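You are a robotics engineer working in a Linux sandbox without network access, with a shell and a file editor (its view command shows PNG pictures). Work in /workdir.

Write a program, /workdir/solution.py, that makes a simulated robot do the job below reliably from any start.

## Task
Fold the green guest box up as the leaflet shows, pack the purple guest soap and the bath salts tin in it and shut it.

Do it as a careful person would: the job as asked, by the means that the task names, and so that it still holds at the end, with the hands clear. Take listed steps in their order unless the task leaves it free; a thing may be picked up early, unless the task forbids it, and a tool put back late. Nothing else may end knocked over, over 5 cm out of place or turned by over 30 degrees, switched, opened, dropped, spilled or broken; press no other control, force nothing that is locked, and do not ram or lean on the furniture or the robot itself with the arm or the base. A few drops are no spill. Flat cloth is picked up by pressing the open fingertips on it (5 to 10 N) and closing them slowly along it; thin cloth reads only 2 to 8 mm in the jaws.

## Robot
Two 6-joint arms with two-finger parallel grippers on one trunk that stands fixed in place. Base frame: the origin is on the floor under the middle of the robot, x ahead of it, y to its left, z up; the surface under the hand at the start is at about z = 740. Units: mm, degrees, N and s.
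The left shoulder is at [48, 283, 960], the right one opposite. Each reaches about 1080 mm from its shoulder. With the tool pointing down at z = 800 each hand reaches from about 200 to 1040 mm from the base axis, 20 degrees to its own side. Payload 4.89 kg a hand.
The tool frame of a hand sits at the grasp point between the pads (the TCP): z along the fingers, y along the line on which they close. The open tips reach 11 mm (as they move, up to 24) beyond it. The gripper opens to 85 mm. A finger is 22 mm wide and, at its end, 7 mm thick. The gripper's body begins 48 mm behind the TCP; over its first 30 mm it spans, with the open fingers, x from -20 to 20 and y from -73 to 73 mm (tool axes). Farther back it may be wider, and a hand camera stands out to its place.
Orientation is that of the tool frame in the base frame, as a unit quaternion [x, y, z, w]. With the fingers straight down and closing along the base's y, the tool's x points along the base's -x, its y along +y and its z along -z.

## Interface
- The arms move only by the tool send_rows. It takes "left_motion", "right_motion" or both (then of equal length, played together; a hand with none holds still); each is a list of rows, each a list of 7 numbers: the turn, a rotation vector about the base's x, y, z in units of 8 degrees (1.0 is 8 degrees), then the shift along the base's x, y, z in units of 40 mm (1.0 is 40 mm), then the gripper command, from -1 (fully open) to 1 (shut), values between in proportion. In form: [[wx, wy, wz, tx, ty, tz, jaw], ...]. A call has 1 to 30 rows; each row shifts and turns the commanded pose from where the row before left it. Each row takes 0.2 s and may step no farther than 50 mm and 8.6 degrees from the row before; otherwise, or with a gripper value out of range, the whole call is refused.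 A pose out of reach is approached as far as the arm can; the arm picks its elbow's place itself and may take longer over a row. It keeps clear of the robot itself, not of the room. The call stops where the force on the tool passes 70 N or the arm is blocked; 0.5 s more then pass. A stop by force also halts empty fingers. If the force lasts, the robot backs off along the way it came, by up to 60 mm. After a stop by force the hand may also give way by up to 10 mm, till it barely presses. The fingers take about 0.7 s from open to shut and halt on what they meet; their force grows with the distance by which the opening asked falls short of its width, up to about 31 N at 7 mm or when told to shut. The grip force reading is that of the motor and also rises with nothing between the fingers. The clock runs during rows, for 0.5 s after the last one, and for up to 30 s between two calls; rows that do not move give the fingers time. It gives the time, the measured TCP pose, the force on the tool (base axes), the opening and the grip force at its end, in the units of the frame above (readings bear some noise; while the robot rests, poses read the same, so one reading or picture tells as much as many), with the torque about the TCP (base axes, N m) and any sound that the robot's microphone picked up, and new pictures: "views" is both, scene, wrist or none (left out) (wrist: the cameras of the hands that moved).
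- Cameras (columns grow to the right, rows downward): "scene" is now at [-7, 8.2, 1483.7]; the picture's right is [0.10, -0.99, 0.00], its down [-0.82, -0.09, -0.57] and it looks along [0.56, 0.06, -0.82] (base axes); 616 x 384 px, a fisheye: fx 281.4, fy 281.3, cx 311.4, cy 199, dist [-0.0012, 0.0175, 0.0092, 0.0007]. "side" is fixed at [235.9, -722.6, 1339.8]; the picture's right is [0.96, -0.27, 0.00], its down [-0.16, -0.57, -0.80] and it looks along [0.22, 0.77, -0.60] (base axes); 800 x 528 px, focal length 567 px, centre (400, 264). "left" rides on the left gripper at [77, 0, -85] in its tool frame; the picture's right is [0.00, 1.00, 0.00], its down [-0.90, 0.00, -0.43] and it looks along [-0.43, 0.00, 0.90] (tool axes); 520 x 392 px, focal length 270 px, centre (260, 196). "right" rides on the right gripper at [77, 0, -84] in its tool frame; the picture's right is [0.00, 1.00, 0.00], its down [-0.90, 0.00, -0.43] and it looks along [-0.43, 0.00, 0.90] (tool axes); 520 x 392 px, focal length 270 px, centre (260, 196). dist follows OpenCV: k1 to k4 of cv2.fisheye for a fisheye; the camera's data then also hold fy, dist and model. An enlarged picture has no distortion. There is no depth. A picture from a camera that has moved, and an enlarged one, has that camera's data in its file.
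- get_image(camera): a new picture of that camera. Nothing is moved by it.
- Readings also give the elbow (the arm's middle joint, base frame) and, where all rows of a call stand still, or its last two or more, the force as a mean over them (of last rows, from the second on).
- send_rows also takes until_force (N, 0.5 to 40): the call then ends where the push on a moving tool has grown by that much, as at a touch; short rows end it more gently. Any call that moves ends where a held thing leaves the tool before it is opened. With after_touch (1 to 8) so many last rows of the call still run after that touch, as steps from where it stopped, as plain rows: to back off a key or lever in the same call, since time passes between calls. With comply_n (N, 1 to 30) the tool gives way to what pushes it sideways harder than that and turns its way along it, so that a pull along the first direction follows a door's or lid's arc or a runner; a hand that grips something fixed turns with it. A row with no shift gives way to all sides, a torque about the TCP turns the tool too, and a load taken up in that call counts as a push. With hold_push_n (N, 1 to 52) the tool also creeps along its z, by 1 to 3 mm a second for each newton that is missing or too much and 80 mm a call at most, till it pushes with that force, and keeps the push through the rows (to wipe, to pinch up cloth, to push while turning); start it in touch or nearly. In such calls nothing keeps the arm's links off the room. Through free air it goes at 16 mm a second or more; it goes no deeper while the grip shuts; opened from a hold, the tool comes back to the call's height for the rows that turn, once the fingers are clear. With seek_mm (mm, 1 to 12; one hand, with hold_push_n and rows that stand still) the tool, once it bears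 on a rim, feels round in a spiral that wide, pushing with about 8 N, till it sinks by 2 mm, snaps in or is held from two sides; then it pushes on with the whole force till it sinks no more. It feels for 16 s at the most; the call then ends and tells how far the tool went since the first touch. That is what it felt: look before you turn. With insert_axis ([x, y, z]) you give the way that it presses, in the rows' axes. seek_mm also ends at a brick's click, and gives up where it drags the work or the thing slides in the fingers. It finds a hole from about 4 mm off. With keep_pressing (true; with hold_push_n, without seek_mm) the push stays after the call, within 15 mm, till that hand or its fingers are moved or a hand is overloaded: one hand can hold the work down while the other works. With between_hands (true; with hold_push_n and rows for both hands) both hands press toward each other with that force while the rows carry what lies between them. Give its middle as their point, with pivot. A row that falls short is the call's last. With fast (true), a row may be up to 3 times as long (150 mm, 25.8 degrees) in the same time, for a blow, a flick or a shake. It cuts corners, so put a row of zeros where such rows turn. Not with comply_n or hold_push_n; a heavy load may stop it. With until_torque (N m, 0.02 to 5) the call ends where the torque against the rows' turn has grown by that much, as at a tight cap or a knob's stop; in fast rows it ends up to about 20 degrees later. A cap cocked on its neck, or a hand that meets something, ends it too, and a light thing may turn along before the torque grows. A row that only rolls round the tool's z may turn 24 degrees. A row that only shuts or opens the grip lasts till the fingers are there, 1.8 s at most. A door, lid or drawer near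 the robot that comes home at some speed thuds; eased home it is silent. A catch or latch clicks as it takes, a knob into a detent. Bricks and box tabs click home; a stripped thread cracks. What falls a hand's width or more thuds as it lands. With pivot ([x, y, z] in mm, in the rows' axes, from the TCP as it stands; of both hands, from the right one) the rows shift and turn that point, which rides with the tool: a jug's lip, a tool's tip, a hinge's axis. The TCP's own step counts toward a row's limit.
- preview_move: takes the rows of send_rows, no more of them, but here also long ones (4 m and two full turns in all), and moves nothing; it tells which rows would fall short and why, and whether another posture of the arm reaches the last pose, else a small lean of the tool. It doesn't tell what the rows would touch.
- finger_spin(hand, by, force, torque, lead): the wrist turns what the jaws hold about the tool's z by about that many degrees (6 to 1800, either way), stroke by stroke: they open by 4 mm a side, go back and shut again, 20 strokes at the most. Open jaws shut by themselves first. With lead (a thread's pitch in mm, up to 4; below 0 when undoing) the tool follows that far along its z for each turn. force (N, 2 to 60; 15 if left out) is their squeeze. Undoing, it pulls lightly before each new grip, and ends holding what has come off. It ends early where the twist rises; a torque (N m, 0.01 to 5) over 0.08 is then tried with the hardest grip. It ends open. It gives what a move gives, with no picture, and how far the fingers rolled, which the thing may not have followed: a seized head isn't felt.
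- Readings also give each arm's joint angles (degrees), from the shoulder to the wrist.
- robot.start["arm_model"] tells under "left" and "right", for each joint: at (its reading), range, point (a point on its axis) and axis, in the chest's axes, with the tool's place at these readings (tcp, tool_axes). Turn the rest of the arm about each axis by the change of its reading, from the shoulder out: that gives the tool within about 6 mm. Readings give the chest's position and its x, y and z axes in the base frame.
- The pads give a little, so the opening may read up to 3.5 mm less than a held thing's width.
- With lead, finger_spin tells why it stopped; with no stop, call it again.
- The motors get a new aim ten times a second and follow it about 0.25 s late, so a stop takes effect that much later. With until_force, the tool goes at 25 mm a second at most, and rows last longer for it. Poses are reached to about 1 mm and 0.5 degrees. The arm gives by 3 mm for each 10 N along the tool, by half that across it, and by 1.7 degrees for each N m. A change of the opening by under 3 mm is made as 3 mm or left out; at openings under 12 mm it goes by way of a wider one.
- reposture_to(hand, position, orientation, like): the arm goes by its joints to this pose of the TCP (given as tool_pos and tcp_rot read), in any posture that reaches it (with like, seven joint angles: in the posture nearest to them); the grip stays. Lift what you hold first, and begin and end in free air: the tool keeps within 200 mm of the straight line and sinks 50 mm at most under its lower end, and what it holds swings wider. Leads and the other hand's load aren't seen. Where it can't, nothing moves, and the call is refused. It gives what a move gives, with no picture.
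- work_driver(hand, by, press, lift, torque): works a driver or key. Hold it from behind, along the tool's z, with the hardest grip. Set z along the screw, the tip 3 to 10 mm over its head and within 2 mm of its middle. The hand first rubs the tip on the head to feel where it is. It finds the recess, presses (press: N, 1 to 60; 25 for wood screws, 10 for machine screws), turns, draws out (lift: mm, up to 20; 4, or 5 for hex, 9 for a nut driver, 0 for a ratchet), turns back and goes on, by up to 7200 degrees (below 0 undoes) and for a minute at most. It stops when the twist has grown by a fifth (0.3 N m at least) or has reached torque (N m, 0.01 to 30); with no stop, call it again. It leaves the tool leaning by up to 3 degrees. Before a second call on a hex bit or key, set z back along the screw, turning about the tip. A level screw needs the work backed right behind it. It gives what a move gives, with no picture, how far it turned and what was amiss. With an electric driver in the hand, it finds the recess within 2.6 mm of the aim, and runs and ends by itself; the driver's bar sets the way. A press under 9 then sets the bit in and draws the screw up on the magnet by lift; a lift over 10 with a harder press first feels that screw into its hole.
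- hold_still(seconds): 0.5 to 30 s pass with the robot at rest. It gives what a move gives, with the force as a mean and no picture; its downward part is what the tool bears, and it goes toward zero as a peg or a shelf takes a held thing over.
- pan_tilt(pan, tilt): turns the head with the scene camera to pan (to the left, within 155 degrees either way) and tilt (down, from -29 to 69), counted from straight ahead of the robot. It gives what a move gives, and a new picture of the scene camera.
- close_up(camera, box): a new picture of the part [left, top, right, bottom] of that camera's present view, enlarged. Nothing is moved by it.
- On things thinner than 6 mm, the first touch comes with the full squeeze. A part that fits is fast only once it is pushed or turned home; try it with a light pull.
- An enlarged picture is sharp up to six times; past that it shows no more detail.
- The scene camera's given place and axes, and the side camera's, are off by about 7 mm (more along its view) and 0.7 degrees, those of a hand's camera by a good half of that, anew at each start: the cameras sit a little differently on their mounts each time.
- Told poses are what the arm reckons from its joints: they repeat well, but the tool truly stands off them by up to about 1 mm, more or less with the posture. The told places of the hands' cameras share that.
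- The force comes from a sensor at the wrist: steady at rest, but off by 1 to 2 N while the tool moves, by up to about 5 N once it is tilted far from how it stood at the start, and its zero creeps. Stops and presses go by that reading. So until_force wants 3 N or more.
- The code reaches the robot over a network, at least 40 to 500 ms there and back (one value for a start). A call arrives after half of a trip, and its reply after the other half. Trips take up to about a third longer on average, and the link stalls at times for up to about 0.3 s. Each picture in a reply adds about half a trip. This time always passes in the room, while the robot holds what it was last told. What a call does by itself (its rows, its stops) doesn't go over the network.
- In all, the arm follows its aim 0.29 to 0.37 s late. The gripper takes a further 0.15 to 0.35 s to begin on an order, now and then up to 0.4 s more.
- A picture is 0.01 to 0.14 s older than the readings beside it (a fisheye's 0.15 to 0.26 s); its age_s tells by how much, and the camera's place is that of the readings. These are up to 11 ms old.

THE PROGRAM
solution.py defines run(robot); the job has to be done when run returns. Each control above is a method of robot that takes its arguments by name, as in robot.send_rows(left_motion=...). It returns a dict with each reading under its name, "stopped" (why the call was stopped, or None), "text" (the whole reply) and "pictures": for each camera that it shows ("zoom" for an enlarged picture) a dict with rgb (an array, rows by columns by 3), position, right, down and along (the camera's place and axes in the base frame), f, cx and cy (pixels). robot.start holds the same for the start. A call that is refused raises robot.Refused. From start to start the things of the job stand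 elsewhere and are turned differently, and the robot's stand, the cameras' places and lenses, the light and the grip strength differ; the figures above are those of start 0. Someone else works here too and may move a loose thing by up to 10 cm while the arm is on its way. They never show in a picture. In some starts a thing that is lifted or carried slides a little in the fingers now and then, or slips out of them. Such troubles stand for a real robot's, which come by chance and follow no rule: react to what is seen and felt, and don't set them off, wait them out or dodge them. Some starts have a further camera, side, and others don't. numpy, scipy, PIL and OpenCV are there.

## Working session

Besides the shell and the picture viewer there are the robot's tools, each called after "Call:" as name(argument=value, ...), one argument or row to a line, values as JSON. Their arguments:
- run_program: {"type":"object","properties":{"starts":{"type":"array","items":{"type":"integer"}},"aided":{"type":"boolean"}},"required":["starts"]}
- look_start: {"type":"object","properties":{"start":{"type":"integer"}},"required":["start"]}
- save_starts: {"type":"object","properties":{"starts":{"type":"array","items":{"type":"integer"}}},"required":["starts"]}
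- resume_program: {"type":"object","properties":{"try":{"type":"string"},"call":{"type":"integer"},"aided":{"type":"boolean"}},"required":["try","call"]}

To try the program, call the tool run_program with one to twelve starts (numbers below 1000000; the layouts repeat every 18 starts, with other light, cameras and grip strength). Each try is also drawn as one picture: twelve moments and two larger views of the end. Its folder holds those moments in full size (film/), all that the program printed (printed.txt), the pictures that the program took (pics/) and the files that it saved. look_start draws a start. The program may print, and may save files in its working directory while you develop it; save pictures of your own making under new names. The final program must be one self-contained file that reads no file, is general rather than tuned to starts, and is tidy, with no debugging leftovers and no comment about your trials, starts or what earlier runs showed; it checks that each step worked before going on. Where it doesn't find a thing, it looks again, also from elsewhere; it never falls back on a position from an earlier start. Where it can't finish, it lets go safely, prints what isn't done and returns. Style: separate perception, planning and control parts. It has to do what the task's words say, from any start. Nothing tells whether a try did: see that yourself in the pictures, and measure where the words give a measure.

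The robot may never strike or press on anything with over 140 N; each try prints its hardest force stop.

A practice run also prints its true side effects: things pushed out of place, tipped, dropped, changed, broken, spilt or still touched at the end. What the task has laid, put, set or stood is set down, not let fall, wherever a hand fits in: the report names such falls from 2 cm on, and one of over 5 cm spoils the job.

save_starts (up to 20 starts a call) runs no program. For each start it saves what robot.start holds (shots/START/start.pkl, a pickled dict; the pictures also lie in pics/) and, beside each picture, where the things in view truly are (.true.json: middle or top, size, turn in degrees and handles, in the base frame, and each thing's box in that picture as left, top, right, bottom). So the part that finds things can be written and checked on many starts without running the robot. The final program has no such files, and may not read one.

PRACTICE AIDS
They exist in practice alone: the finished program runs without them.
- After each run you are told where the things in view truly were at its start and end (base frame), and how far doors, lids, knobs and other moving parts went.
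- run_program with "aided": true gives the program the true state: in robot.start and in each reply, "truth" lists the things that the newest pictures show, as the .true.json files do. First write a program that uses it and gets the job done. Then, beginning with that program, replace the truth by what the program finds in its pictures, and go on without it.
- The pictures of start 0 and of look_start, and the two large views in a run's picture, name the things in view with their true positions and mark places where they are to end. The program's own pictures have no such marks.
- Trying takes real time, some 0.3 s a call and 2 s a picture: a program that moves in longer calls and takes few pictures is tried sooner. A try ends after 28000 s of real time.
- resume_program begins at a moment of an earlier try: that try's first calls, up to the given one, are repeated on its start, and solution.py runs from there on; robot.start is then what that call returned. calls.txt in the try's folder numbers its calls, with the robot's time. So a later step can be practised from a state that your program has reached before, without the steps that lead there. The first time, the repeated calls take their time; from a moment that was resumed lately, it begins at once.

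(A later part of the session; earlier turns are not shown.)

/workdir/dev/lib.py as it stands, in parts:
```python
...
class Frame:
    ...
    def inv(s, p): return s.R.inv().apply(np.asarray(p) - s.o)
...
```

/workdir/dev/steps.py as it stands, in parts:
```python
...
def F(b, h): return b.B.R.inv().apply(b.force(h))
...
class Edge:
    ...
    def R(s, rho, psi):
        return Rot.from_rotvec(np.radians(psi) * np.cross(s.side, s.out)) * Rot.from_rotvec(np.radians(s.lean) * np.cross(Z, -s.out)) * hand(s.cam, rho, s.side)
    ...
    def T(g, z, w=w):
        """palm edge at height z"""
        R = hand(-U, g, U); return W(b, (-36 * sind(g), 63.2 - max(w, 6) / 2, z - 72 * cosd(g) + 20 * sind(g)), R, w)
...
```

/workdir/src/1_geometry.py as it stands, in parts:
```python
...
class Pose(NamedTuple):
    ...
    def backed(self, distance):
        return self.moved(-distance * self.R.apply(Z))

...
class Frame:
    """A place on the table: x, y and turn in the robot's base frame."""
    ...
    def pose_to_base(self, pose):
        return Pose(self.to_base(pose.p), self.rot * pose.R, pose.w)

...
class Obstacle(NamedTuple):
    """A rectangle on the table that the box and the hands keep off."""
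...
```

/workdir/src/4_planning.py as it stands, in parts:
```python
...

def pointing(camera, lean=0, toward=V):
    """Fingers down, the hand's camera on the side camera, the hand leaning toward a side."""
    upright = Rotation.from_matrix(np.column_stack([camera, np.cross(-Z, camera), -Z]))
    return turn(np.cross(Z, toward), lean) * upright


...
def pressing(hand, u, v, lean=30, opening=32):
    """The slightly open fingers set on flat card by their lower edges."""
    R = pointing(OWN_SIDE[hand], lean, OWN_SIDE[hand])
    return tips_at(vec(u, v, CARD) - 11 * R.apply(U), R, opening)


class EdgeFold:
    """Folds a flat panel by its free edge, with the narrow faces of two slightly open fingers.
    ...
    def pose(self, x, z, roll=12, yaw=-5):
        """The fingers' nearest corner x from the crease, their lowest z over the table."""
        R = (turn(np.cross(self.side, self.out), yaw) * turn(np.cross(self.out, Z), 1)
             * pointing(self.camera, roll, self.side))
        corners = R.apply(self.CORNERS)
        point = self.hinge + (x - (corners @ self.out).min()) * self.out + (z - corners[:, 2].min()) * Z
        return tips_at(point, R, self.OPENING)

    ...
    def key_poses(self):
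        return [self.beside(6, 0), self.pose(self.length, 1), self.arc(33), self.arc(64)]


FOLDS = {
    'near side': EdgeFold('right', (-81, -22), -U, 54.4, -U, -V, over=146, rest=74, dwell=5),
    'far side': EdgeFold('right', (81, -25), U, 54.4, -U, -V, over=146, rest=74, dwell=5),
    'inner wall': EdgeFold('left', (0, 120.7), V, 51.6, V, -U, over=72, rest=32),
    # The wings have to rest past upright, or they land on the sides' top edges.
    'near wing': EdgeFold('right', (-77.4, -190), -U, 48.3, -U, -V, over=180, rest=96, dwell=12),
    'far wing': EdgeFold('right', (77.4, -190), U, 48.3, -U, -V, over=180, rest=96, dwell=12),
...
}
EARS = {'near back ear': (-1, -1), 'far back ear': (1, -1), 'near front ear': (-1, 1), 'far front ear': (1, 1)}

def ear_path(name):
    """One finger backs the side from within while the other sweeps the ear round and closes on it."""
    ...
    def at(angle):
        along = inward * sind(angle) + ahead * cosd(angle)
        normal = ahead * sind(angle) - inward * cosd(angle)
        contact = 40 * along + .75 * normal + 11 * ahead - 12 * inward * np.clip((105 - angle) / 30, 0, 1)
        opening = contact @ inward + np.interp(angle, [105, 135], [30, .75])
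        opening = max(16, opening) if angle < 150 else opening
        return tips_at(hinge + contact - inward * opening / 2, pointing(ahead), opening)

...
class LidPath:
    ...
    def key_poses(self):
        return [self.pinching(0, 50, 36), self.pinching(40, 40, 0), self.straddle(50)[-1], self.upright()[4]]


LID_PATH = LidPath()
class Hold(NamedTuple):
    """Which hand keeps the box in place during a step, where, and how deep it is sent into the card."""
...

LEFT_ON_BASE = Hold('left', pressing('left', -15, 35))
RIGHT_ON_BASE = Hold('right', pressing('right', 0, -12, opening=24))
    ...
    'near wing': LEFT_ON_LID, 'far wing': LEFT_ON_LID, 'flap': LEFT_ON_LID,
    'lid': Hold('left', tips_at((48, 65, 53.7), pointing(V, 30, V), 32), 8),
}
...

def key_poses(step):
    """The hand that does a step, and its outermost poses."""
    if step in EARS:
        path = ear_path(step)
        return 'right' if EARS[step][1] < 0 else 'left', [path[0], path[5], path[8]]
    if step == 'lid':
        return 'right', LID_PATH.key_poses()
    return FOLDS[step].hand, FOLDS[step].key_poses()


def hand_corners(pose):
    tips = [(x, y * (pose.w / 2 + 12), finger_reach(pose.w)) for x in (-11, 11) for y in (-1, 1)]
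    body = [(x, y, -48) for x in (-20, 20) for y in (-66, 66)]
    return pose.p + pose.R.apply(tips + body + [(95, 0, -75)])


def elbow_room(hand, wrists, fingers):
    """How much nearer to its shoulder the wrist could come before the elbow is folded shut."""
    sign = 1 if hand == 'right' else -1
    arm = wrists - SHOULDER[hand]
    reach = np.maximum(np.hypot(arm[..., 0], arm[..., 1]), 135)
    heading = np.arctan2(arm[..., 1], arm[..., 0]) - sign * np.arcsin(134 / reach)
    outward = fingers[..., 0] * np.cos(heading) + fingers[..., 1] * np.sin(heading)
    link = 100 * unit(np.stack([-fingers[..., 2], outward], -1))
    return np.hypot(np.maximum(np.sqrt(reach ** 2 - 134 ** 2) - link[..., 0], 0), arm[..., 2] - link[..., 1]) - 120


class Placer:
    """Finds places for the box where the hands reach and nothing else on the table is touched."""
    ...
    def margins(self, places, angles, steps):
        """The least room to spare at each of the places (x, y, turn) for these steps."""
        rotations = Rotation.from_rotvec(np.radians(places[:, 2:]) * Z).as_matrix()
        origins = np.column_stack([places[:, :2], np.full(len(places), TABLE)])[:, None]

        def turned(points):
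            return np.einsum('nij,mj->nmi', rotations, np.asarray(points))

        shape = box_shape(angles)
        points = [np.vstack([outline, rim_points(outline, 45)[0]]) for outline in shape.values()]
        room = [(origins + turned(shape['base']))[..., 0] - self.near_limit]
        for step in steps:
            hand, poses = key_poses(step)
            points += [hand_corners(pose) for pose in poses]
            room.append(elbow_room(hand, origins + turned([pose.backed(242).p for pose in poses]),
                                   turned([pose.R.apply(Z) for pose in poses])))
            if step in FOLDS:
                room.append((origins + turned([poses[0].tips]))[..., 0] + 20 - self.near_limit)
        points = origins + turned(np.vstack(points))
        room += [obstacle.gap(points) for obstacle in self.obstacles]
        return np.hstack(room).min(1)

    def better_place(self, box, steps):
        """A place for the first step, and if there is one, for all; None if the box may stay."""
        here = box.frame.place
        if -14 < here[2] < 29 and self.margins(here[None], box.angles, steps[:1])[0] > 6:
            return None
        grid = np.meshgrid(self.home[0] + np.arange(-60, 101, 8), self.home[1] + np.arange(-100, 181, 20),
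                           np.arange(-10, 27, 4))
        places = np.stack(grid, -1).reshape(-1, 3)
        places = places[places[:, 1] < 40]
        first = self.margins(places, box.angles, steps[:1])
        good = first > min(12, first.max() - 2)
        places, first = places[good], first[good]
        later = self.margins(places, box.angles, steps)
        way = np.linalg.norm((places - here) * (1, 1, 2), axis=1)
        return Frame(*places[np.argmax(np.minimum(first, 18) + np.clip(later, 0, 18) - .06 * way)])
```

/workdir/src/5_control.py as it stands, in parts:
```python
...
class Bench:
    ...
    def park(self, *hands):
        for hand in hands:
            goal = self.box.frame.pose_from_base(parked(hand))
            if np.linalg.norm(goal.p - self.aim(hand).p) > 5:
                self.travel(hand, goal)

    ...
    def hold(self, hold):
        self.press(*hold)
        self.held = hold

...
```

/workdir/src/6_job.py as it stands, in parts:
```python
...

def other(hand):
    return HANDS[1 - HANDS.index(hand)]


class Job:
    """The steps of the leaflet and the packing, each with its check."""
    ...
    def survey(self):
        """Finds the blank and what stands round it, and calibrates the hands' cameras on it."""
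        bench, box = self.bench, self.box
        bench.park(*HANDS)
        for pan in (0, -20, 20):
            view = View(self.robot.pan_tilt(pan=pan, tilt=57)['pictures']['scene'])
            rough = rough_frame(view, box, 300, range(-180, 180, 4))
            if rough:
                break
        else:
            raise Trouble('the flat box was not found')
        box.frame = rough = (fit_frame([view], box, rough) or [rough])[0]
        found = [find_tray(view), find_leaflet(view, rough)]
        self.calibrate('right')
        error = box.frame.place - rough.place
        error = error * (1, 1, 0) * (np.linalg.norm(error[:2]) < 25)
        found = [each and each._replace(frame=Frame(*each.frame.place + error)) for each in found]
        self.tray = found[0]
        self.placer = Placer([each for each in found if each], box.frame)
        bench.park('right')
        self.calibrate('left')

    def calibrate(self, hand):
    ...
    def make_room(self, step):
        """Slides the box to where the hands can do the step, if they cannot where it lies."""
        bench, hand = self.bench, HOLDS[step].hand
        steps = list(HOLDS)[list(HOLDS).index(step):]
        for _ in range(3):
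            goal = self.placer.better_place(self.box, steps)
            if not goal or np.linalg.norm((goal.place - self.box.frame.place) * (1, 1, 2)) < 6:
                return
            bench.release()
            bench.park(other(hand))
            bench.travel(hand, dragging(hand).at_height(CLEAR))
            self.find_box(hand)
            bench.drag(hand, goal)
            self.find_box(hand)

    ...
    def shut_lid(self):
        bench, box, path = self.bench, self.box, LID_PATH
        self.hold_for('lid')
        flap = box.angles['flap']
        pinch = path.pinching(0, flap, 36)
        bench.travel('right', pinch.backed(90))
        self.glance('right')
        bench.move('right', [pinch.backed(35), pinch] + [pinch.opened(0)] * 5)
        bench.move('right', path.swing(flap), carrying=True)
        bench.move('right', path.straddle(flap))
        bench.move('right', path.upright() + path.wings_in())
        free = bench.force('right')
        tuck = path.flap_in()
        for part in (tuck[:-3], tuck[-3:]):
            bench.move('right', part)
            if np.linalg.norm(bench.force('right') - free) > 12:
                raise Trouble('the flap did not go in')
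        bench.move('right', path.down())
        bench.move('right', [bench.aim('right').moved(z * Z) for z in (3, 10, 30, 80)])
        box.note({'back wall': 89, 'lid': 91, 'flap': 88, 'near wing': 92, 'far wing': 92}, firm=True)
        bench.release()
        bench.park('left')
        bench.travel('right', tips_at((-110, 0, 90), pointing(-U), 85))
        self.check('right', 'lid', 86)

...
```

```bash
cd /workdir && (python3 dev/dry2.py 0 1 2 5 6 7 8 9 > /tmp/a.txt 2>&1 & python3 dev/dry2.py 10 11 12 13 14 15 16 17 > /tmp/b.txt 2>&1; wait); cat /tmp/a.txt /tmp/b.txt
```

```text
0 [439. -79.  -1.] t=307 joint 2 near wing/right j2; arms 12 shut_lid/link/link2; leaflet 29 far side/right f1; table 34 shut_lid/right link;
1 [ 392. -130.    3.] t=326 joint 2 shut_lid/right j2; arms 12 shut_lid/link/link2; leaflet 14 far wing/right f1; table 34 shut_lid/right link; far side:[-20.   0.  -5.] near wing:[ 40. 120.  -4.]
2 [343. -28.  -6.] t=342 joint 2 near wing/right j2; arms 12 shut_lid/link/link2; leaflet 24 far wing/right f-1; table 34 shut_lid/right link; near side:[4. 0. 8.] inner wall:[64.  0. -8.] near wing:[-24.  40.   4.]
5 [ 400. -186.    7.] t=313 joint -0 near side/right j2; arms 12 shut_lid/link/link2; leaflet 17 far wing/right f-1; table 34 shut_lid/right link; near wing:[-28. -20.  19.]
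6 [ 362. -219.   19.] t=369 joint 2 near wing/right j2; arms 12 shut_lid/link/link2; leaflet 28 far side/right f-1; table 34 shut_lid/right link; near side:[ 60.  20. -29.] far side:[-24.   0.   0.] near back ear:[24.  0.  0.] near wing:[-72. 100.  36.] far wing:[-16.   0.   0.]
7 [440. -99.   1.] t=306 joint 2 near wing/right j2; arms 12 shut_lid/link/link2; leaflet 82 far side/right f1; table 34 shut_lid/right link;
8 [ 388. -210.   -9.] t=316 joint 3 near side/right j2; arms 12 shut_lid/link/link2; leaflet 14 far wing/right f-1; table 34 shut_lid/right link; near side:[-20.  80.  35.]
9 [401. -24.   8.] t=327 joint 2 near wing/right j2; arms 12 shut_lid/link/link2; leaflet 13 far side/right f-1; table 34 shut_lid/right link; inner wall:[ 36. -40. -10.]
10 [365. -28. -15.] t=316 joint 2 near wing/right j2; arms 12 shut_lid/link/link2; leaflet 15 far wing/right f-1; table 34 shut_lid/right link; near side:[-12.  20.  29.]
11 [430. -29. -27.] t=319 joint 3 shut_lid/right j2; arms 8 shut_lid/link/link2; leaflet 39 inner wall/left f1; table 34 shut_lid/right link; near side:[20.  0. 17.]
12 [ 346. -151.   -5.] t=343 joint 2 near wing/right j2; arms 12 shut_lid/link/link2; leaflet 21 far wing/right f-1; table 34 shut_lid/right link; near side:[12. 20. -1.] inner wall:[  0. -20.   0.] near wing:[-16. 120.  24.]
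13 [ 401. -231.   -7.] t=336 joint 3 near side/right j2; arms 12 shut_lid/link/link2; leaflet 26 far wing/right f-1; table 34 shut_lid/right link; near side:[44.  0.  1.] inner wall:[-72.  20.  32.]
14 [391. -32.  -1.] t=315 joint 2 near wing/right j2; arms 12 shut_lid/link/link2; leaflet 30 far side/right f1; table 34 shut_lid/right link; near wing:[4. 0. 7.]
15 [400. -30.   0.] t=315 joint 1 near wing/right j2; arms 12 shut_lid/link/link2; leaflet 14 far side/right f1; table 34 shut_lid/right link; near side:[12.  0. -2.]
16 [ 343. -212.   17.] t=315 joint 4 near wing/right j2; arms 12 shut_lid/link/link2; leaflet 22 far wing/right f-1; table 34 shut_lid/right link; near side:[  4. 140.   9.]
17 [ 413. -187.   14.] t=305 joint 2 near wing/right j2; arms 12 shut_lid/link/link2; leaflet 46 far wing/right f-1; table 34 shut_lid/right link;
```

```bash
cd /workdir && python3 - <<'EOF'
import pickle,numpy as np
AM=pickle.load(open('shots/0/start.pkl','rb'))['arm_model']
for h in AM:
    print(h)
    for k,v in AM[h].items(): print(' ',k,v)
EOF
cat > /tmp/reach.py <<'EOF'
import sys,glob,numpy as np
sys.path.insert(0,'/workdir/dev'); import kin
for f in sorted(glob.glob('/workdir/src/[124]_*.py')): exec(open(f).read())
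np.set_printoptions(precision=0,suppress=True,linewidth=200)
arm={h:kin.Arm(h) for h in HANDS}
def margin(h,F,pose):
    a=arm[h]; p=F.pose_to_base(pose); q=a.q0.copy(); c,C,_,_=a.fk(q); R0=Rotation.from_matrix(C)
    for t in (.25,.5,.75,1):
        q,e=a.ik(c+(p.p-c)*t,Rotation.from_rotvec((p.R*R0.inv()).as_rotvec()*t)*R0,q)
    return q if e<1 else None
nw=EdgeFold('left',(-77.4,-185),-U,48.3,-U,V,180,96)
for name,h,poses in (('lid','right',LID_PATH.key_poses()),('nearwingL','left',nw.key_poses()[1:2]),('backear','right',key_poses('near back ear')[1][:1]),('holdflap','right',[pressing('right',0,-245,25)])):
    print(name)
    for yaw in (-10,0,10,20):
        print(' yaw',yaw,*[ 'x%d:'%x+str(np.array([ (lambda Q: max(q[2] for q in Q) if all(q is not None for q in Q) else -1)([margin(h,Frame(x,y,yaw),p) for p in poses]) for y in (-220,-160,-100,-30)])) for x in (345,380,410,440)])
EOF
python3 /tmp/reach.py
```

```text
left
  at [5.19, 5.38, 0.0, 104.23, 109.64, 89.98, 5.19]
  range [[-170.0, 170.0], [-95.0, 112.0], [0.0, 0.0], [2.0, 164.0], [-66.0, 273.0], [-170.0, 170.0], [-175.0, 175.0]]
  point [[60.0, 420.0, 0.0], [47.5, 282.6, 0.0], [47.5, 282.6, 0.0], [99.0, 409.4, 423.1], [466.8, 376.0, 291.6], [455.3, 249.5, 291.6], [555.0, 240.5, 191.7]]
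  axis [[0.0, 0.0, -1.0], [0.0905, 0.9959, 0.0], [0.0, 0.0, 0.0], [0.0905, 0.9959, 0.0], [-0.0905, -0.9959, 0.0], [0.9959, -0.0905, 0.0006], [-0.0005, 0.0004, 1.0]]
  slides [False, False, False, False, False, False, False]
  tcp [555.0, 240.4, 49.6]
  tool_axes [[-1.0, -0.0001, -0.0005], [-0.0001, 1.0, -0.0004], [0.0005, -0.0004, -1.0]]
right
  at [14.47, 7.21, 0.0, 99.75, 106.95, 90.01, 14.5]
  range [[-170.0, 170.0], [-95.0, 112.0], [0.0, 0.0], [2.0, 164.0], [-66.0, 273.0], [-170.0, 170.0], [-175.0, 175.0]]
  point [[60.0, -420.0, 0.0], [25.5, -286.4, 0.0], [25.5, -286.4, 0.0], [109.9, -399.9, 421.6], [473.0, -306.2, 307.3], [441.2, -183.3, 307.3], [538.1, -158.3, 207.3]]
  axis [[0.0, 0.0, 1.0], [-0.2498, 0.9683, 0.0], [0.0, 0.0, 0.0], [-0.2498, 0.9683, 0.0], [0.2498, -0.9683, 0.0], [-0.9683, -0.2498, 0.0001], [0.0, -0.0002, -1.0]]
  slides [False, False, False, False, False, False, False]
  tcp [538.1, -158.3, 65.2]
  tool_axes [[-1.0, 0.0006, 0.0], [0.0006, 1.0, -0.0002], [0.0, -0.0002, -1.0]]
lid
 yaw -10 x345:[158. 165. 171. 174.] x380:[155. 161. 167. 171.] x410:[152. 158. 163. 167.] x440:[149. 154. 159. 162.]
 yaw 0 x345:[150. 155. 160. 164.] x380:[147. 151. 155. 159.] x410:[144. 147. 151. 155.] x440:[141. 143. 147. 150.]
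 yaw 10 x345:[146. 147. 149. 152.] x380:[143. 143. 144. 147.] x410:[139. 140. 140. 143.] x440:[135. 136. 136. 138.]
 yaw 20 x345:[141. 142. 141. 141.] x380:[137. 138. 137. 136.] x410:[133. 134. 133. 131.] x440:[129. 130. 129. 127.]
nearwingL
 yaw -10 x345:[ 75.  88. 100. 112.] x380:[ 73.  86.  98. 110.] x410:[ 72.  85.  96. 109.] x440:[ 70.  83.  94. 107.]
 yaw 0 x345:[ 68.  82.  94. 107.] x380:[ 66.  80.  92. 105.] x410:[ 64.  78.  90. 103.] x440:[ 62.  76.  88. 101.]
 yaw 10 x345:[ 62.  76.  89. 102.] x380:[ 59.  74.  87. 100.] x410:[57. 72. 85. 98.] x440:[54. 69. 82. 96.]
 yaw 20 x345:[55. 71. 84. 97.] x380:[52. 68. 82. 95.] x410:[49. 66. 79. 93.] x440:[46. 63. 77. 90.]
backear
 yaw -10 x345:[171. 166. 159. 149.] x380:[168. 162. 156. 147.] x410:[164. 159. 153. 144.] x440:[160. 155. 149. 142.]
 yaw 0 x345:[171. 166. 160. 151.] x380:[167. 163. 156. 148.] x410:[163. 159. 153. 145.] x440:[159. 155. 150. 142.]
 yaw 10 x345:[169. 166. 160. 152.] x380:[165. 162. 156. 149.] x410:[161. 158. 153. 146.] x440:[157. 154. 149. 142.]
 yaw 20 x345:[167. 164. 159. 152.] x380:[162. 159. 155. 148.] x410:[158. 155. 151. 145.] x440:[154. 151. 147. 141.]
holdflap
 yaw -10 x345:[160. 164. 167. 167.] x380:[155. 159. 162. 162.] x410:[151. 155. 157. 157.] x440:[147. 151. 153. 153.]
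 yaw 0 x345:[151. 155. 157. 158.] x380:[146. 150. 152. 152.] x410:[142. 146. 147. 148.] x440:[138. 141. 143. 143.]
 yaw 10 x345:[143. 146. 148. 148.] x380:[138. 141. 142. 142.] x410:[134. 136. 138. 138.] x440:[129. 132. 133. 133.]
 yaw 20 x345:[135. 137. 139. 138.] x380:[130. 132. 133. 133.] x410:[125. 127. 128. 128.] x440:[120. 123. 124. 123.]
```

```bash
cd /workdir && python3 - <<'EOF'
p='src/4_planning.py'; s=open(p).read()
s=s.replace("EdgeFold('right', (-81, -22), -U, 54.4, -U, -V,","EdgeFold('left', (-81, 22), -U, 54.4, -U, V,")
s=s.replace("EdgeFold('right', (81, -25), U, 54.4, -U, -V,","EdgeFold('left', (81, 25), U, 54.4, -U, V,")
s=s.replace("EdgeFold('right', (-77.4, -190), -U, 48.3, -U, -V,","EdgeFold('left', (-77.4, -190), -U, 48.3, -U, V,")
s=s.replace("EARS = {'near back ear': (-1, -1), 'far back ear': (1, -1), 'near front ear': (-1, 1), 'far front ear': (1, 1)}",
"EARS = {'far front ear': (1, 1), 'near front ear': (-1, 1), 'near back ear': (-1, -1), 'far back ear': (1, -1)}")
s=s.replace("pointing(ahead), opening)","pointing(V), opening)")
old=s[s.index("LEFT_ON_BASE ="):s.index("    'lid': Hold(")]
new='''ON_BASE = Hold('right', pressing('right', -15, -35))
BEHIND_EARS = Hold('right', pressing('right', 0, -165))
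BY_WINGS = Hold('left', pressing('left', 0, -133, lean=25))
HOLDS = {
    'near side': Hold('right', pressing('right', 15, -35)),
    'far side': ON_BASE, 'far front ear': ON_BASE, 'near front ear': ON_BASE,
    'near back ear': BEHIND_EARS, 'far back ear': BEHIND_EARS,
    'inner wall': Hold('right', pressing('right', 0, -12, opening=24)),
    'near wing': Hold('right', pressing('right', 25, -226)),
    'far wing': BY_WINGS, 'flap': BY_WINGS,
'''
s=s.replace(old,new)
old=s[s.index("def key_poses(step):"):s.index("def hand_corners(")]
new='''def key_poses(step):
    """The outermost poses of the hand that works in a step."""
    if step in EARS:
        return ear_path(step)[:10:3]
    return (LID_PATH if step == 'lid' else FOLDS[step]).key_poses()


'''
s=s.replace(old,new)
s=s.replace('''"""How much nearer to its shoulder the wrist could come before the elbow is folded shut."""''','''"""How far the wrist could go in or out before the elbow is folded shut or stretched."""''')
s=s.replace('''    return np.hypot(np.maximum(np.sqrt(reach ** 2 - 134 ** 2) - link[..., 0], 0), arm[..., 2] - link[..., 1]) - 120
''','''    span = np.hypot(np.maximum(np.sqrt(reach ** 2 - 134 ** 2) - link[..., 0], 0), arm[..., 2] - link[..., 1])
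    return np.minimum(span - 120, 800 - span)
''')
old=s[s.index("            hand, poses = key_poses(step)"):s.index("            if step in FOLDS:")]
new='''            hold, poses = HOLDS[step], key_poses(step)
            points += [hand_corners(pose) for pose in poses]
            for hand, its in ((hold.hand, [hold.pose]), (other(hold.hand), poses)):
                room.append(elbow_room(hand, origins + turned([pose.backed(242).p for pose in its]),
                                       turned([pose.R.apply(Z) for pose in its])))
'''
s=s.replace(old,new)
s=s.replace('''def pointing(camera''','''def other(hand):
    return HANDS[1 - HANDS.index(hand)]


def pointing(camera''')
open(p,'w').write(s)
p='src/6_job.py'; s=open(p).read()
s=s.replace('''def other(hand):
    return HANDS[1 - HANDS.index(hand)]


''','')
open(p,'w').write(s)
EOF
cat > /tmp/pl.py <<'EOF'
import sys,glob,json,pickle,numpy as np
for f in sorted(glob.glob('/workdir/src/[1234]_*.py')): exec(open(f).read())
np.set_printoptions(precision=0,suppress=True,linewidth=200)
P=json.load(open('/workdir/dev/poses.json'))
for n in range(18):
    st=pickle.load(open(f'/workdir/shots/{n}/start.pkl','rb')); th={}
    for f in glob.glob(f'/workdir/shots/{n}/pics/*.true.json'):
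        for t in json.load(open(f))['things']: th[t['name']]=t
    L=th['guest box leaflet']; T=th['red soap tray']; F=Frame(*P[n])
    ob=[Obstacle(Frame(*T['centre'][:2],T['yaw']),vec(59,107),30,0),Obstacle(Frame(*L['centre'][:2],L['yaw']+90),vec(97,220),270,.6)]
    pl=Placer(ob,F); steps=list(HOLDS)
    m=np.array([pl.margins(F.place[None],{},[s])[0] for s in steps])
    grid=np.stack(np.meshgrid(F.place[0]+np.arange(-60,101,6),F.place[1]+np.arange(-100,181,15),np.arange(-12,29,3)),-1).reshape(-1,3)
    a=pl.margins(grid,{},steps); way=np.linalg.norm((grid-F.place)*(1,1,2),axis=1); i=np.argmax(np.minimum(a,25)-.03*way)
    print(n,F.place,'nl',round(pl.near_limit),m,'best',round(a.max()),round(a[i]),grid[i]-F.place)
EOF
python3 /tmp/pl.py
```

```text
0 [439. -79.  -1.] nl 299 [ 8. 11. 26. 31. 31. 31. 31. 12. 31. 31. 31.] best 25 25 [  18. -100.   16.]Traceback (most recent call last):
  File "/tmp/pl.py", line 9, in <module>
    L=th['guest box leaflet']; T=th['red soap tray']; F=Frame(*P[n])
                                 ~~^^^^^^^^^^^^^^^^^
KeyError: 'red soap tray'
```

```bash
cd /workdir && sed -i "s/T=th\['red soap tray'\]/T=[t for k,t in th.items() if 'tray' in k][0]/" /tmp/pl.py && python3 /tmp/pl.py; for n in $(seq 0 17); do python3 - <<EOF
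import glob,json
s=set()
for f in glob.glob('/workdir/shots/$n/pics/*.true.json'):
    for t in json.load(open(f))['things']:
        if not t['name'].startswith('green'): s.add(t['name'])
print($n,sorted(s))
EOF
done
```

```text
0 [439. -79.  -1.] nl 299 [ 8. 11. 26. 31. 31. 31. 31. 12. 31. 31. 31.] best 25 25 [  18. -100.   16.]
0 ['bath salts tin', 'guest box leaflet', 'purple guest soap', 'red soap tray']
1 ['bath salts tin', 'guest box leaflet', 'purple guest soap']
2 ['bath salts tin', 'guest box leaflet', 'purple guest soap', 'red soap tray']
3 ['bath salts tin', 'guest box leaflet', 'purple guest soap', 'red soap tray']
4 ['bath salts tin', 'guest box leaflet', 'purple guest soap', 'red soap tray']
5 ['bath salts tin', 'guest box leaflet', 'purple guest soap', 'red soap tray']
6 ['bath salts tin', 'guest box leaflet', 'purple guest soap', 'red soap tray']
7 ['bath salts tin', 'guest box leaflet', 'purple guest soap', 'red soap tray']
8 ['bath salts tin', 'guest box leaflet', 'purple guest soap', 'red soap tray']
9 ['bath salts tin', 'guest box leaflet', 'purple guest soap', 'red soap tray']
10 ['bath salts tin', 'guest box leaflet', 'purple guest soap', 'red soap tray']
11 ['bath salts tin', 'guest box leaflet', 'purple guest soap', 'red soap tray']
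12 ['bath salts tin', 'guest box leaflet', 'purple guest soap', 'red soap tray']
13 ['bath salts tin', 'guest box leaflet', 'purple guest soap', 'red soap tray']
14 ['bath salts tin', 'guest box leaflet', 'purple guest soap', 'red soap tray']
15 ['bath salts tin', 'guest box leaflet', 'purple guest soap', 'red soap tray']
16 ['bath salts tin', 'guest box leaflet', 'purple guest soap', 'red soap tray']
17 ['bath salts tin', 'guest box leaflet', 'purple guest soap', 'red soap tray']Traceback (most recent call last):
  File "/tmp/pl.py", line 9, in <module>
    L=th['guest box leaflet']; T=[t for k,t in th.items() if 'tray' in k][0]; F=Frame(*P[n])
                                 ~~~~~~~~~~~~~~~~~~~~~~~~~~~~~~~~~~~~~~~~^^^
IndexError: list index out of range
```

```bash
cd /workdir && sed -i "s/T=\[t for k,t in th.items() if 'tray' in k\]\[0\]/T=th.get('red soap tray',{'centre':[400,900],'yaw':0})/" /tmp/pl.py && python3 /tmp/pl.py
```

```text
0 [439. -79.  -1.] nl 299 [ 8. 11. 26. 31. 31. 31. 31. 12. 31. 31. 31.] best 25 25 [  18. -100.   16.]
1 [ 392. -130.    3.] nl 249 [ 8.  2. 29. 29. 29. 29. 29. 29.  2. 29. 29.] best 15 15 [  6. 155.  -6.]
2 [343. -28.  -6.] nl 193 [  3.   3.   3.   3.   3.   3.   2.   3.   3.   3. -49.] best 31 26 [ 18. -40.   6.]
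3 [ 394. -116.   27.] nl 226 [38. 38. 38. 38. 38. 38. 38. 38.  9. 38. 38.] best 60 27 [-6.  5. -6.]
4 [ 408. -194.  -27.] nl 197 [ 45.  25.  25.  25. -37. -37.  45. -15.  45. -41. -53.] best 47 41 [ 0.  5. 15.]
5 [ 400. -186.    7.] nl 252 [13. 28. 28. 28. 28. 28. 28. 28. 28. 28. 28.] best 28 27 [ 12. -10.  -7.]
6 [ 362. -219.   19.] nl 199 [  4.   4.   4.   4.   4.   4.   4.   4. -24.   4.   4.] best 29 29 [  0.   5. -22.]
7 [440. -99.   1.] nl 299 [ 7. 53. 53. 53. 53. 53. 29. 21. 53. 53. 53.] best 42 25 [ 18. -10.  -1.]
8 [ 388. -210.   -9.] nl 227 [32. 44. 44. 44. 52. 35. 67.  9. 71. 42. 65.] best 45 27 [0. 5. 6.]
9 [401. -24.   8.] nl 250 [15. 19. 24. 24. 24. 24. -3. 24. -0. 24. 24.] best 18 18 [   6. -100.    7.]
10 [365. -28. -15.] nl 186 [ 52.  52.  52.  52.   0.   0.  20. -13.  52.   1. -67.] best 36 26 [  6. -10.  15.]
11 [430. -29. -27.] nl 219 [ 48.  47.  43.  48.  23.  23.  43. -15.  48.  21. -95.] best 65 32 [ 0.  5. 21.]
12 [ 346. -151.   -5.] nl 200 [14. 29. 29. 29. 18. 18. 34.  7. 55. 10. 22.] best 36 27 [18.  5.  5.]
13 [ 401. -231.   -7.] nl 247 [18. 18. 18. 18. 18. 11.  7.  8. 18. 18. 18.] best 13 13 [ -6. -10.  10.]
14 [391. -32.  -1.] nl 251 [ 8. 17. 37. 40. 40. 40. 18. 13. 40. 40. 34.] best 21 21 [  18. -100.   10.]
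15 [400. -30.   0.] nl 261 [ 6. 18. 35. 35. 35. 35. 25. 16. 35. 35. 35.] best 14 12 [ 6.  5. -0.]
16 [ 343. -212.   17.] nl 183 [28. 56. 56. 56. 56. 56. 56. 25. 25. 56. 56.] best 53 27 [ 0.  5. -2.]
17 [ 413. -187.   14.] nl 255 [23. 26. 26. 26. 26. 26. 26. 26. 26. 26. 26.] best 31 29 [  6. -10.  -2.]
```

```bash
cd /workdir && python3 - <<'EOF'
p='src/4_planning.py'; s=open(p).read()
old=s[s.index("    def better_place(self"):]
new='''    def better_place(self, box, steps):
        """A place nearby with more room for these steps, or None if the box may stay."""
        here = box.frame.place
        now = self.margins(here[None], box.angles, steps)[0] if abs(here[2]) < 32 else -100
        if now > 5:
            return None
        grid = np.meshgrid(self.home[0] + np.arange(-60, 101, 6), self.home[1] + np.arange(-120, 161, 20),
                           np.arange(-12, 28, 3))
        places = np.stack(grid, -1).reshape(-1, 3)
        room = np.minimum(self.margins(places, box.angles, steps),
                          self.margins((places + here) / 2, box.angles, []) + 15)
        best = np.argmax(np.minimum(room, 22) - .08 * np.linalg.norm((places - here) * (1, 1, 2), axis=1))
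        return Frame(*places[best]) if room[best] > now + 4 else None
'''
s=s.replace(old,new).replace("span - 120, 800 - span","span - 135, 800 - span")
open(p,'w').write(s)
p='src/6_job.py'; s=open(p).read()
s=s.replace("if not goal or np.linalg.norm((goal.place - self.box.frame.place) * (1, 1, 2)) < 6:","if not goal:")
s=s.replace('''        self.calibrate('right')
''','''        self.calibrate('left')
''').replace('''        bench.park('right')
        self.calibrate('left')
''','''        bench.park('left')
        self.calibrate('right')
''')
open(p,'w').write(s)
EOF
(V=1 python3 dev/dry2.py 0 1 2 3 4 5 6 7 8 > /tmp/a.txt 2>&1 & V=1 python3 dev/dry2.py 9 10 11 12 13 14 15 16 17 > /tmp/b.txt 2>&1; wait); cat /tmp/a.txt /tmp/b.txt | cut -c1-330 | sed 's/#[0-9]*shut_lid:1[0-9]([a-z/0-9]*)//g'
```

```text
0 [439. -79.  -1.] t=324 joint 14 shut_lid/right j2; arms -34 inner wall/link2/link2; leaflet 15 far side/left f1; table 34 shut_lid/right link;
   arms #42inner wall:-34(link2/link2) #43inner wall:-31(link2/w3) #44inner wall:-29(link2/w3) #45inner wall:8(link2/w3) #71near wing:25(cam/upper) #76near wing:18(link/link) #88far wing:20(link/link)    
   leaflet #24far side:18(left f1) #25far side:15(left f1) #26far side:15(left f1) #27far side:22(left f1) #30near front ear:30(left f1)
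1 [ 392. -130.    3.] t=345 joint 12 far side/right j2; arms -40 near wing/w2/upper; leaflet 21 far wing/right f-1; table 34 shut_lid/right link; near side:[-6.  0. -3.] far side:[-30. -20.   9.]
   arms #48near back ear:1(w3/upper) #49far back ear:5(w3/upper) #53inner wall:-34(link2/link2) #54inner wall:-31(link2/w3) #55inner wall:-29(link2/w3) #56inner wall:8(link2/w3) #82near wing:-40(w2/upper) #83near wing:-32(w2/upper) #84near wing:-23(w2/upper) #85near wing:-22(w2/upper) #86near wing:-13(w2/upper) #87near wing:10(w
   leaflet #95far wing:24(right f-1) #96far wing:21(right f-1) #97far wing:21(right f-1) #98far wing:28(right f-1)
2 [343. -28.  -6.] t=333 joint 7 shut_lid/right j2; arms -58 near wing/cam/upper; leaflet 44 far wing/right f-1; table 34 shut_lid/right link; near side:[  6. -60.   9.]
   arms #47inner wall:-34(link2/link2) #48inner wall:-31(link2/w3) #49inner wall:-29(link2/w3) #50inner wall:8(link2/w3) #76near wing:-58(cam/upper) #77near wing:-26(cam/upper) #78near wing:-16(w3/upper) #79near wing:-15(w3/upper) #80near wing:-6(w3/upper) #81near wing:9(cam/upper) #82far wing:-12(cam/upper) #83far wing:-12(cam/
   joint #125shut_lid:7(right j2) #126shut_lid:7(right j2)
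3 [ 394. -116.   27.] t=326 joint 15 Item(name='tin',/left j2; arms -34 inner wall/link2/link2; leaflet 14 far wing/right f-1; table 34 shut_lid/right link;
   arms #42inner wall:-34(link2/link2) #43inner wall:-31(link2/w3) #44inner wall:-29(link2/w3) #45inner wall:8(link2/w3) #76near wing:18(link/link) #88far wing:20(link/link)   
   leaflet #84far wing:17(right f-1) #85far wing:14(right f-1) #86far wing:14(right f-1) #87far wing:19(right f-1)
4 [ 408. -194.  -27.] t=331 joint 6 flap/right j2; arms -70 near wing/cam/upper; leaflet 46 near front ear/left f1; table 34 shut_lid/right link; near side:[ 0.  0. 15.]
   arms #42near back ear:10(w3/upper) #43far back ear:11(w3/upper) #47inner wall:-34(link2/link2) #48inner wall:-31(link2/w3) #49inner wall:-29(link2/w3) #50inner wall:8(link2/w3) #76near wing:-70(cam/upper) #77near wing:-51(w2/upper) #78near wing:-47(w2/upper) #79near wing:-47(w2/upper) #80near wing:-36(w2/upper) #81near wing:-
   joint #40near back ear:8(right j2) #41near back ear:7(right j2) #46inner wall:7(right j2) #96flap:7(right j2) #97flap:6(right j2) #98flap:6(right j2) #99flap:8(right j2) #125shut_lid:7(right j2) #126shut_lid:7(right j2) #127shut_lid:8(right j2)
5 [ 400. -186.    7.] t=324 joint 16 shut_lid/right j2; arms -34 inner wall/link2/link2; leaflet 43 far wing/right f-1; table 34 shut_lid/right link;
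   arms #37near back ear:18(w2/upper) #38far back ear:22(w2/upper) #42inner wall:-34(link2/link2) #43inner wall:-31(link2/w3) #44inner wall:-29(link2/w3) #45inner wall:8(link2/w3) #71near wing:-29(w2/upper) #72near wing:-21(w1/upper) #73near wing:-8(w2/upper) #74near wing:-7(w1/upper) #75near wing:0(w1/upper) #76near wing:18(lin
6 [ 362. -219.   19.] t=333 joint 5 far side/right j2; arms -89 near wing/w2/upper; leaflet 31 far wing/right f-1; table 34 shut_lid/right link; near side:[  0.   0. -22.]
   arms #18near side:7(cam/upper) #19near side:19(cam/upper) #42near back ear:-37(w3/upper) #43far back ear:-35(w3/upper) #47inner wall:-34(link2/link2) #48inner wall:-31(link2/w3) #49inner wall:-29(link2/w3) #50inner wall:8(link2/w3) #76near wing:-89(w2/upper) #77near wing:-85(w2/upper) #78near wing:-81(w2/upper) #79near wing:-
   joint #26far side:6(right j2) #27far side:5(right j2) #38near back ear:5(right j2) #49inner wall:8(right j2) #96flap:8(right j2) #97flap:8(right j2) #98flap:7(right j2)
7 [440. -99.   1.] t=324 joint 18 shut_lid/right j2; arms -34 inner wall/link2/link2; leaflet 74 far side/left f1; table 34 shut_lid/right link;
   arms #42inner wall:-34(link2/link2) #43inner wall:-31(link2/w3) #44inner wall:-29(link2/w3) #45inner wall:8(link2/w3) #76near wing:18(link/link) #88far wing:20(link/link)    
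8 [ 388. -210.   -9.] t=325 joint 6 flap/right j2; arms -73 near wing/w2/upper; leaflet 58 far side/left f1; table 34 shut_lid/right link;
   arms #37near back ear:-14(w3/upper) #38far back ear:-12(w3/upper) #42inner wall:-34(link2/link2) #43inner wall:-31(link2/w3) #44inner wall:-29(link2/w3) #45inner wall:8(link2/w3) #71near wing:-73(w2/upper) #72near wing:-70(w2/upper) #73near wing:-66(w2/upper) #74near wing:-66(w2/upper) #75near wing:-56(w2/upper) #76near wing:
   joint #21far side:7(right j2) #22far side:6(right j2) #33near back ear:7(right j2) #36near back ear:7(right j2) #41inner wall:8(right j2) #91flap:7(right j2) #92flap:6(right j2) #93flap:6(right j2) #94flap:8(right j2)
9 [401. -24.   8.] t=332 joint 9 Item(name='tin',/left j2; arms -34 inner wall/link2/link2; leaflet 19 far side/left f1; table 34 shut_lid/right link; near side:[  0. -40.  -5.]
   arms #47inner wall:-34(link2/link2) #48inner wall:-31(link2/w3) #49inner wall:-29(link2/w3) #50inner wall:8(link2/w3) #76near wing:8(cam/upper) #77near wing:23(cam/upper) #81near wing:18(link/link) #93far wing:20(link/link)    #134shut_lid:21(link
   leaflet #29far side:22(left f1) #30far side:19(left f1) #31far side:19(left f1) #32far side:27(left f1) #90far wing:29(right f1) #91far wing:29(right f1)
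10 [365. -28. -15.] t=333 joint 6 shut_lid/right j2; arms -34 inner wall/link2/link2; leaflet 29 far wing/right f-1; table 34 shut_lid/right link; near side:[ 0.  0. 18.]
   arms #47inner wall:-34(link2/link2) #48inner wall:-31(link2/w3) #49inner wall:-29(link2/w3) #50inner wall:8(link2/w3) #76near wing:-9(cam/upper) #77near wing:7(cam/upper) #81near wing:18(link/link) #93far wing:20(link/link)    #134shut_lid:22(link
   joint #125shut_lid:6(right j2) #126shut_lid:7(right j2)
   leaflet #90far wing:29(right f-1) #91far wing:29(right f-1)
11 [430. -29. -27.] t=334 joint 6 shut_lid/right j2; arms -34 inner wall/link2/link2; leaflet 39 far side/left f1; table 34 shut_lid/right link; near side:[ 6.  0. 21.]
   arms #47inner wall:-34(link2/link2) #48inner wall:-31(link2/w3) #49inner wall:-29(link2/w3) #50inner wall:8(link2/w3) #81near wing:18(link/link) #93far wing:20(link/link)    
   joint #125shut_lid:6(right j2) #126shut_lid:7(right j2) #127shut_lid:8(right j2)
12 [ 346. -151.   -5.] t=333 joint 7 flap/right j2; arms -72 near wing/cam/upper; leaflet 48 far wing/right f-1; table 34 shut_lid/right link; near side:[12.  0.  5.]
   arms #42near back ear:-3(w3/upper) #43far back ear:-1(w3/upper) #47inner wall:-34(link2/link2) #48inner wall:-31(link2/w3) #49inner wall:-29(link2/w3) #50inner wall:8(link2/w3) #76near wing:-72(cam/upper) #77near wing:-53(w2/upper) #78near wing:-46(w2/upper) #79near wing:-46(w2/upper) #80near wing:-36(w2/upper) #81near wing:-
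   joint #96flap:7(right j2) #97flap:7(right j2) #98flap:7(right j2)
13 [ 401. -231.   -7.] t=333 joint 12 shut_lid/right j2; arms -57 near wing/w1/upper; leaflet 51 far wing/right f-1; table 34 shut_lid/right link; near side:[-6.  0. 10.]
   arms #18near side:1(cam/upper) #19near side:15(cam/upper) #42near back ear:-10(w2/upper) #43far back ear:-7(w2/upper) #47inner wall:-34(link2/link2) #48inner wall:-31(link2/w3) #49inner wall:-29(link2/w3) #50inner wall:8(link2/w3) #76near wing:-57(w1/upper) #77near wing:-48(w1/upper) #78near wing:-34(w1/upper) #79near wing:-3
14 [391. -32.  -1.] t=324 joint 5 shut_lid/right j2; arms -34 inner wall/link2/link2; leaflet 20 far side/left f1; table 34 shut_lid/right link;
   arms #42inner wall:-34(link2/link2) #43inner wall:-31(link2/w3) #44inner wall:-29(link2/w3) #45inner wall:8(link2/w3) #71near wing:4(cam/upper) #72near wing:18(cam/upper) #76near wing:18(link/link) #88far wing:20(link/link)    #129shut_lid:17(link
   joint #101Item(name='soap':7(left j2) #102Item(name='soap':7(left j2) #120shut_lid:5(right j2) #121shut_lid:6(right j2) #122shut_lid:7(right j2)
   leaflet #24far side:23(left f1) #25far side:20(left f1) #26far side:20(left f1) #27far side:27(left f1)
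15 [400. -30.   0.] t=324 joint 8 shut_lid/right j2; arms -34 inner wall/link2/link2; leaflet 20 far side/left f1; table 34 shut_lid/right link;
   arms #42inner wall:-34(link2/link2) #43inner wall:-31(link2/w3) #44inner wall:-29(link2/w3) #45inner wall:8(link2/w3) #71near wing:16(cam/upper) #76near wing:18(link/link) #88far wing:20(link/link)    
   joint #120shut_lid:8(right j2)
   leaflet #24far side:23(left f1) #25far side:20(left f1) #26far side:20(left f1) #27far side:28(left f1)
16 [ 343. -212.   17.] t=326 joint 7 shut_lid/right j2; arms -50 near wing/w1/upper; leaflet 29 far wing/right f-1; table 34 shut_lid/right link;
   arms #13near side:-42(cam/upper) #14near side:-18(cam/upper) #15near side:0(w3/upper) #16near side:1(w3/upper) #17near side:11(w3/upper) #18far side:-6(cam/upper) #19far side:-6(cam/upper) #20far side:-10(cam/upper) #21far side:-10(cam/upper) #22far side:-10(cam/upper) #23far side:-10(cam/upper) #37near back ear:-25(w2/upper)
   joint #130shut_lid:7(right j2)
   leaflet #85far wing:29(right f-1) #86far wing:29(right f-1)
17 [ 413. -187.   14.] t=325 joint 16 shut_lid/right j2; arms -34 inner wall/link2/link2; leaflet 46 far wing/right f-1; table 34 shut_lid/right link;
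   arms #42inner wall:-34(link2/link2) #43inner wall:-31(link2/w3) #44inner wall:-29(link2/w3) #45inner wall:8(link2/w3) #71near wing:-7(w2/upper) #72near wing:8(w2/upper) #76near wing:18(link/link) #88far wing:20(link/link)   
```

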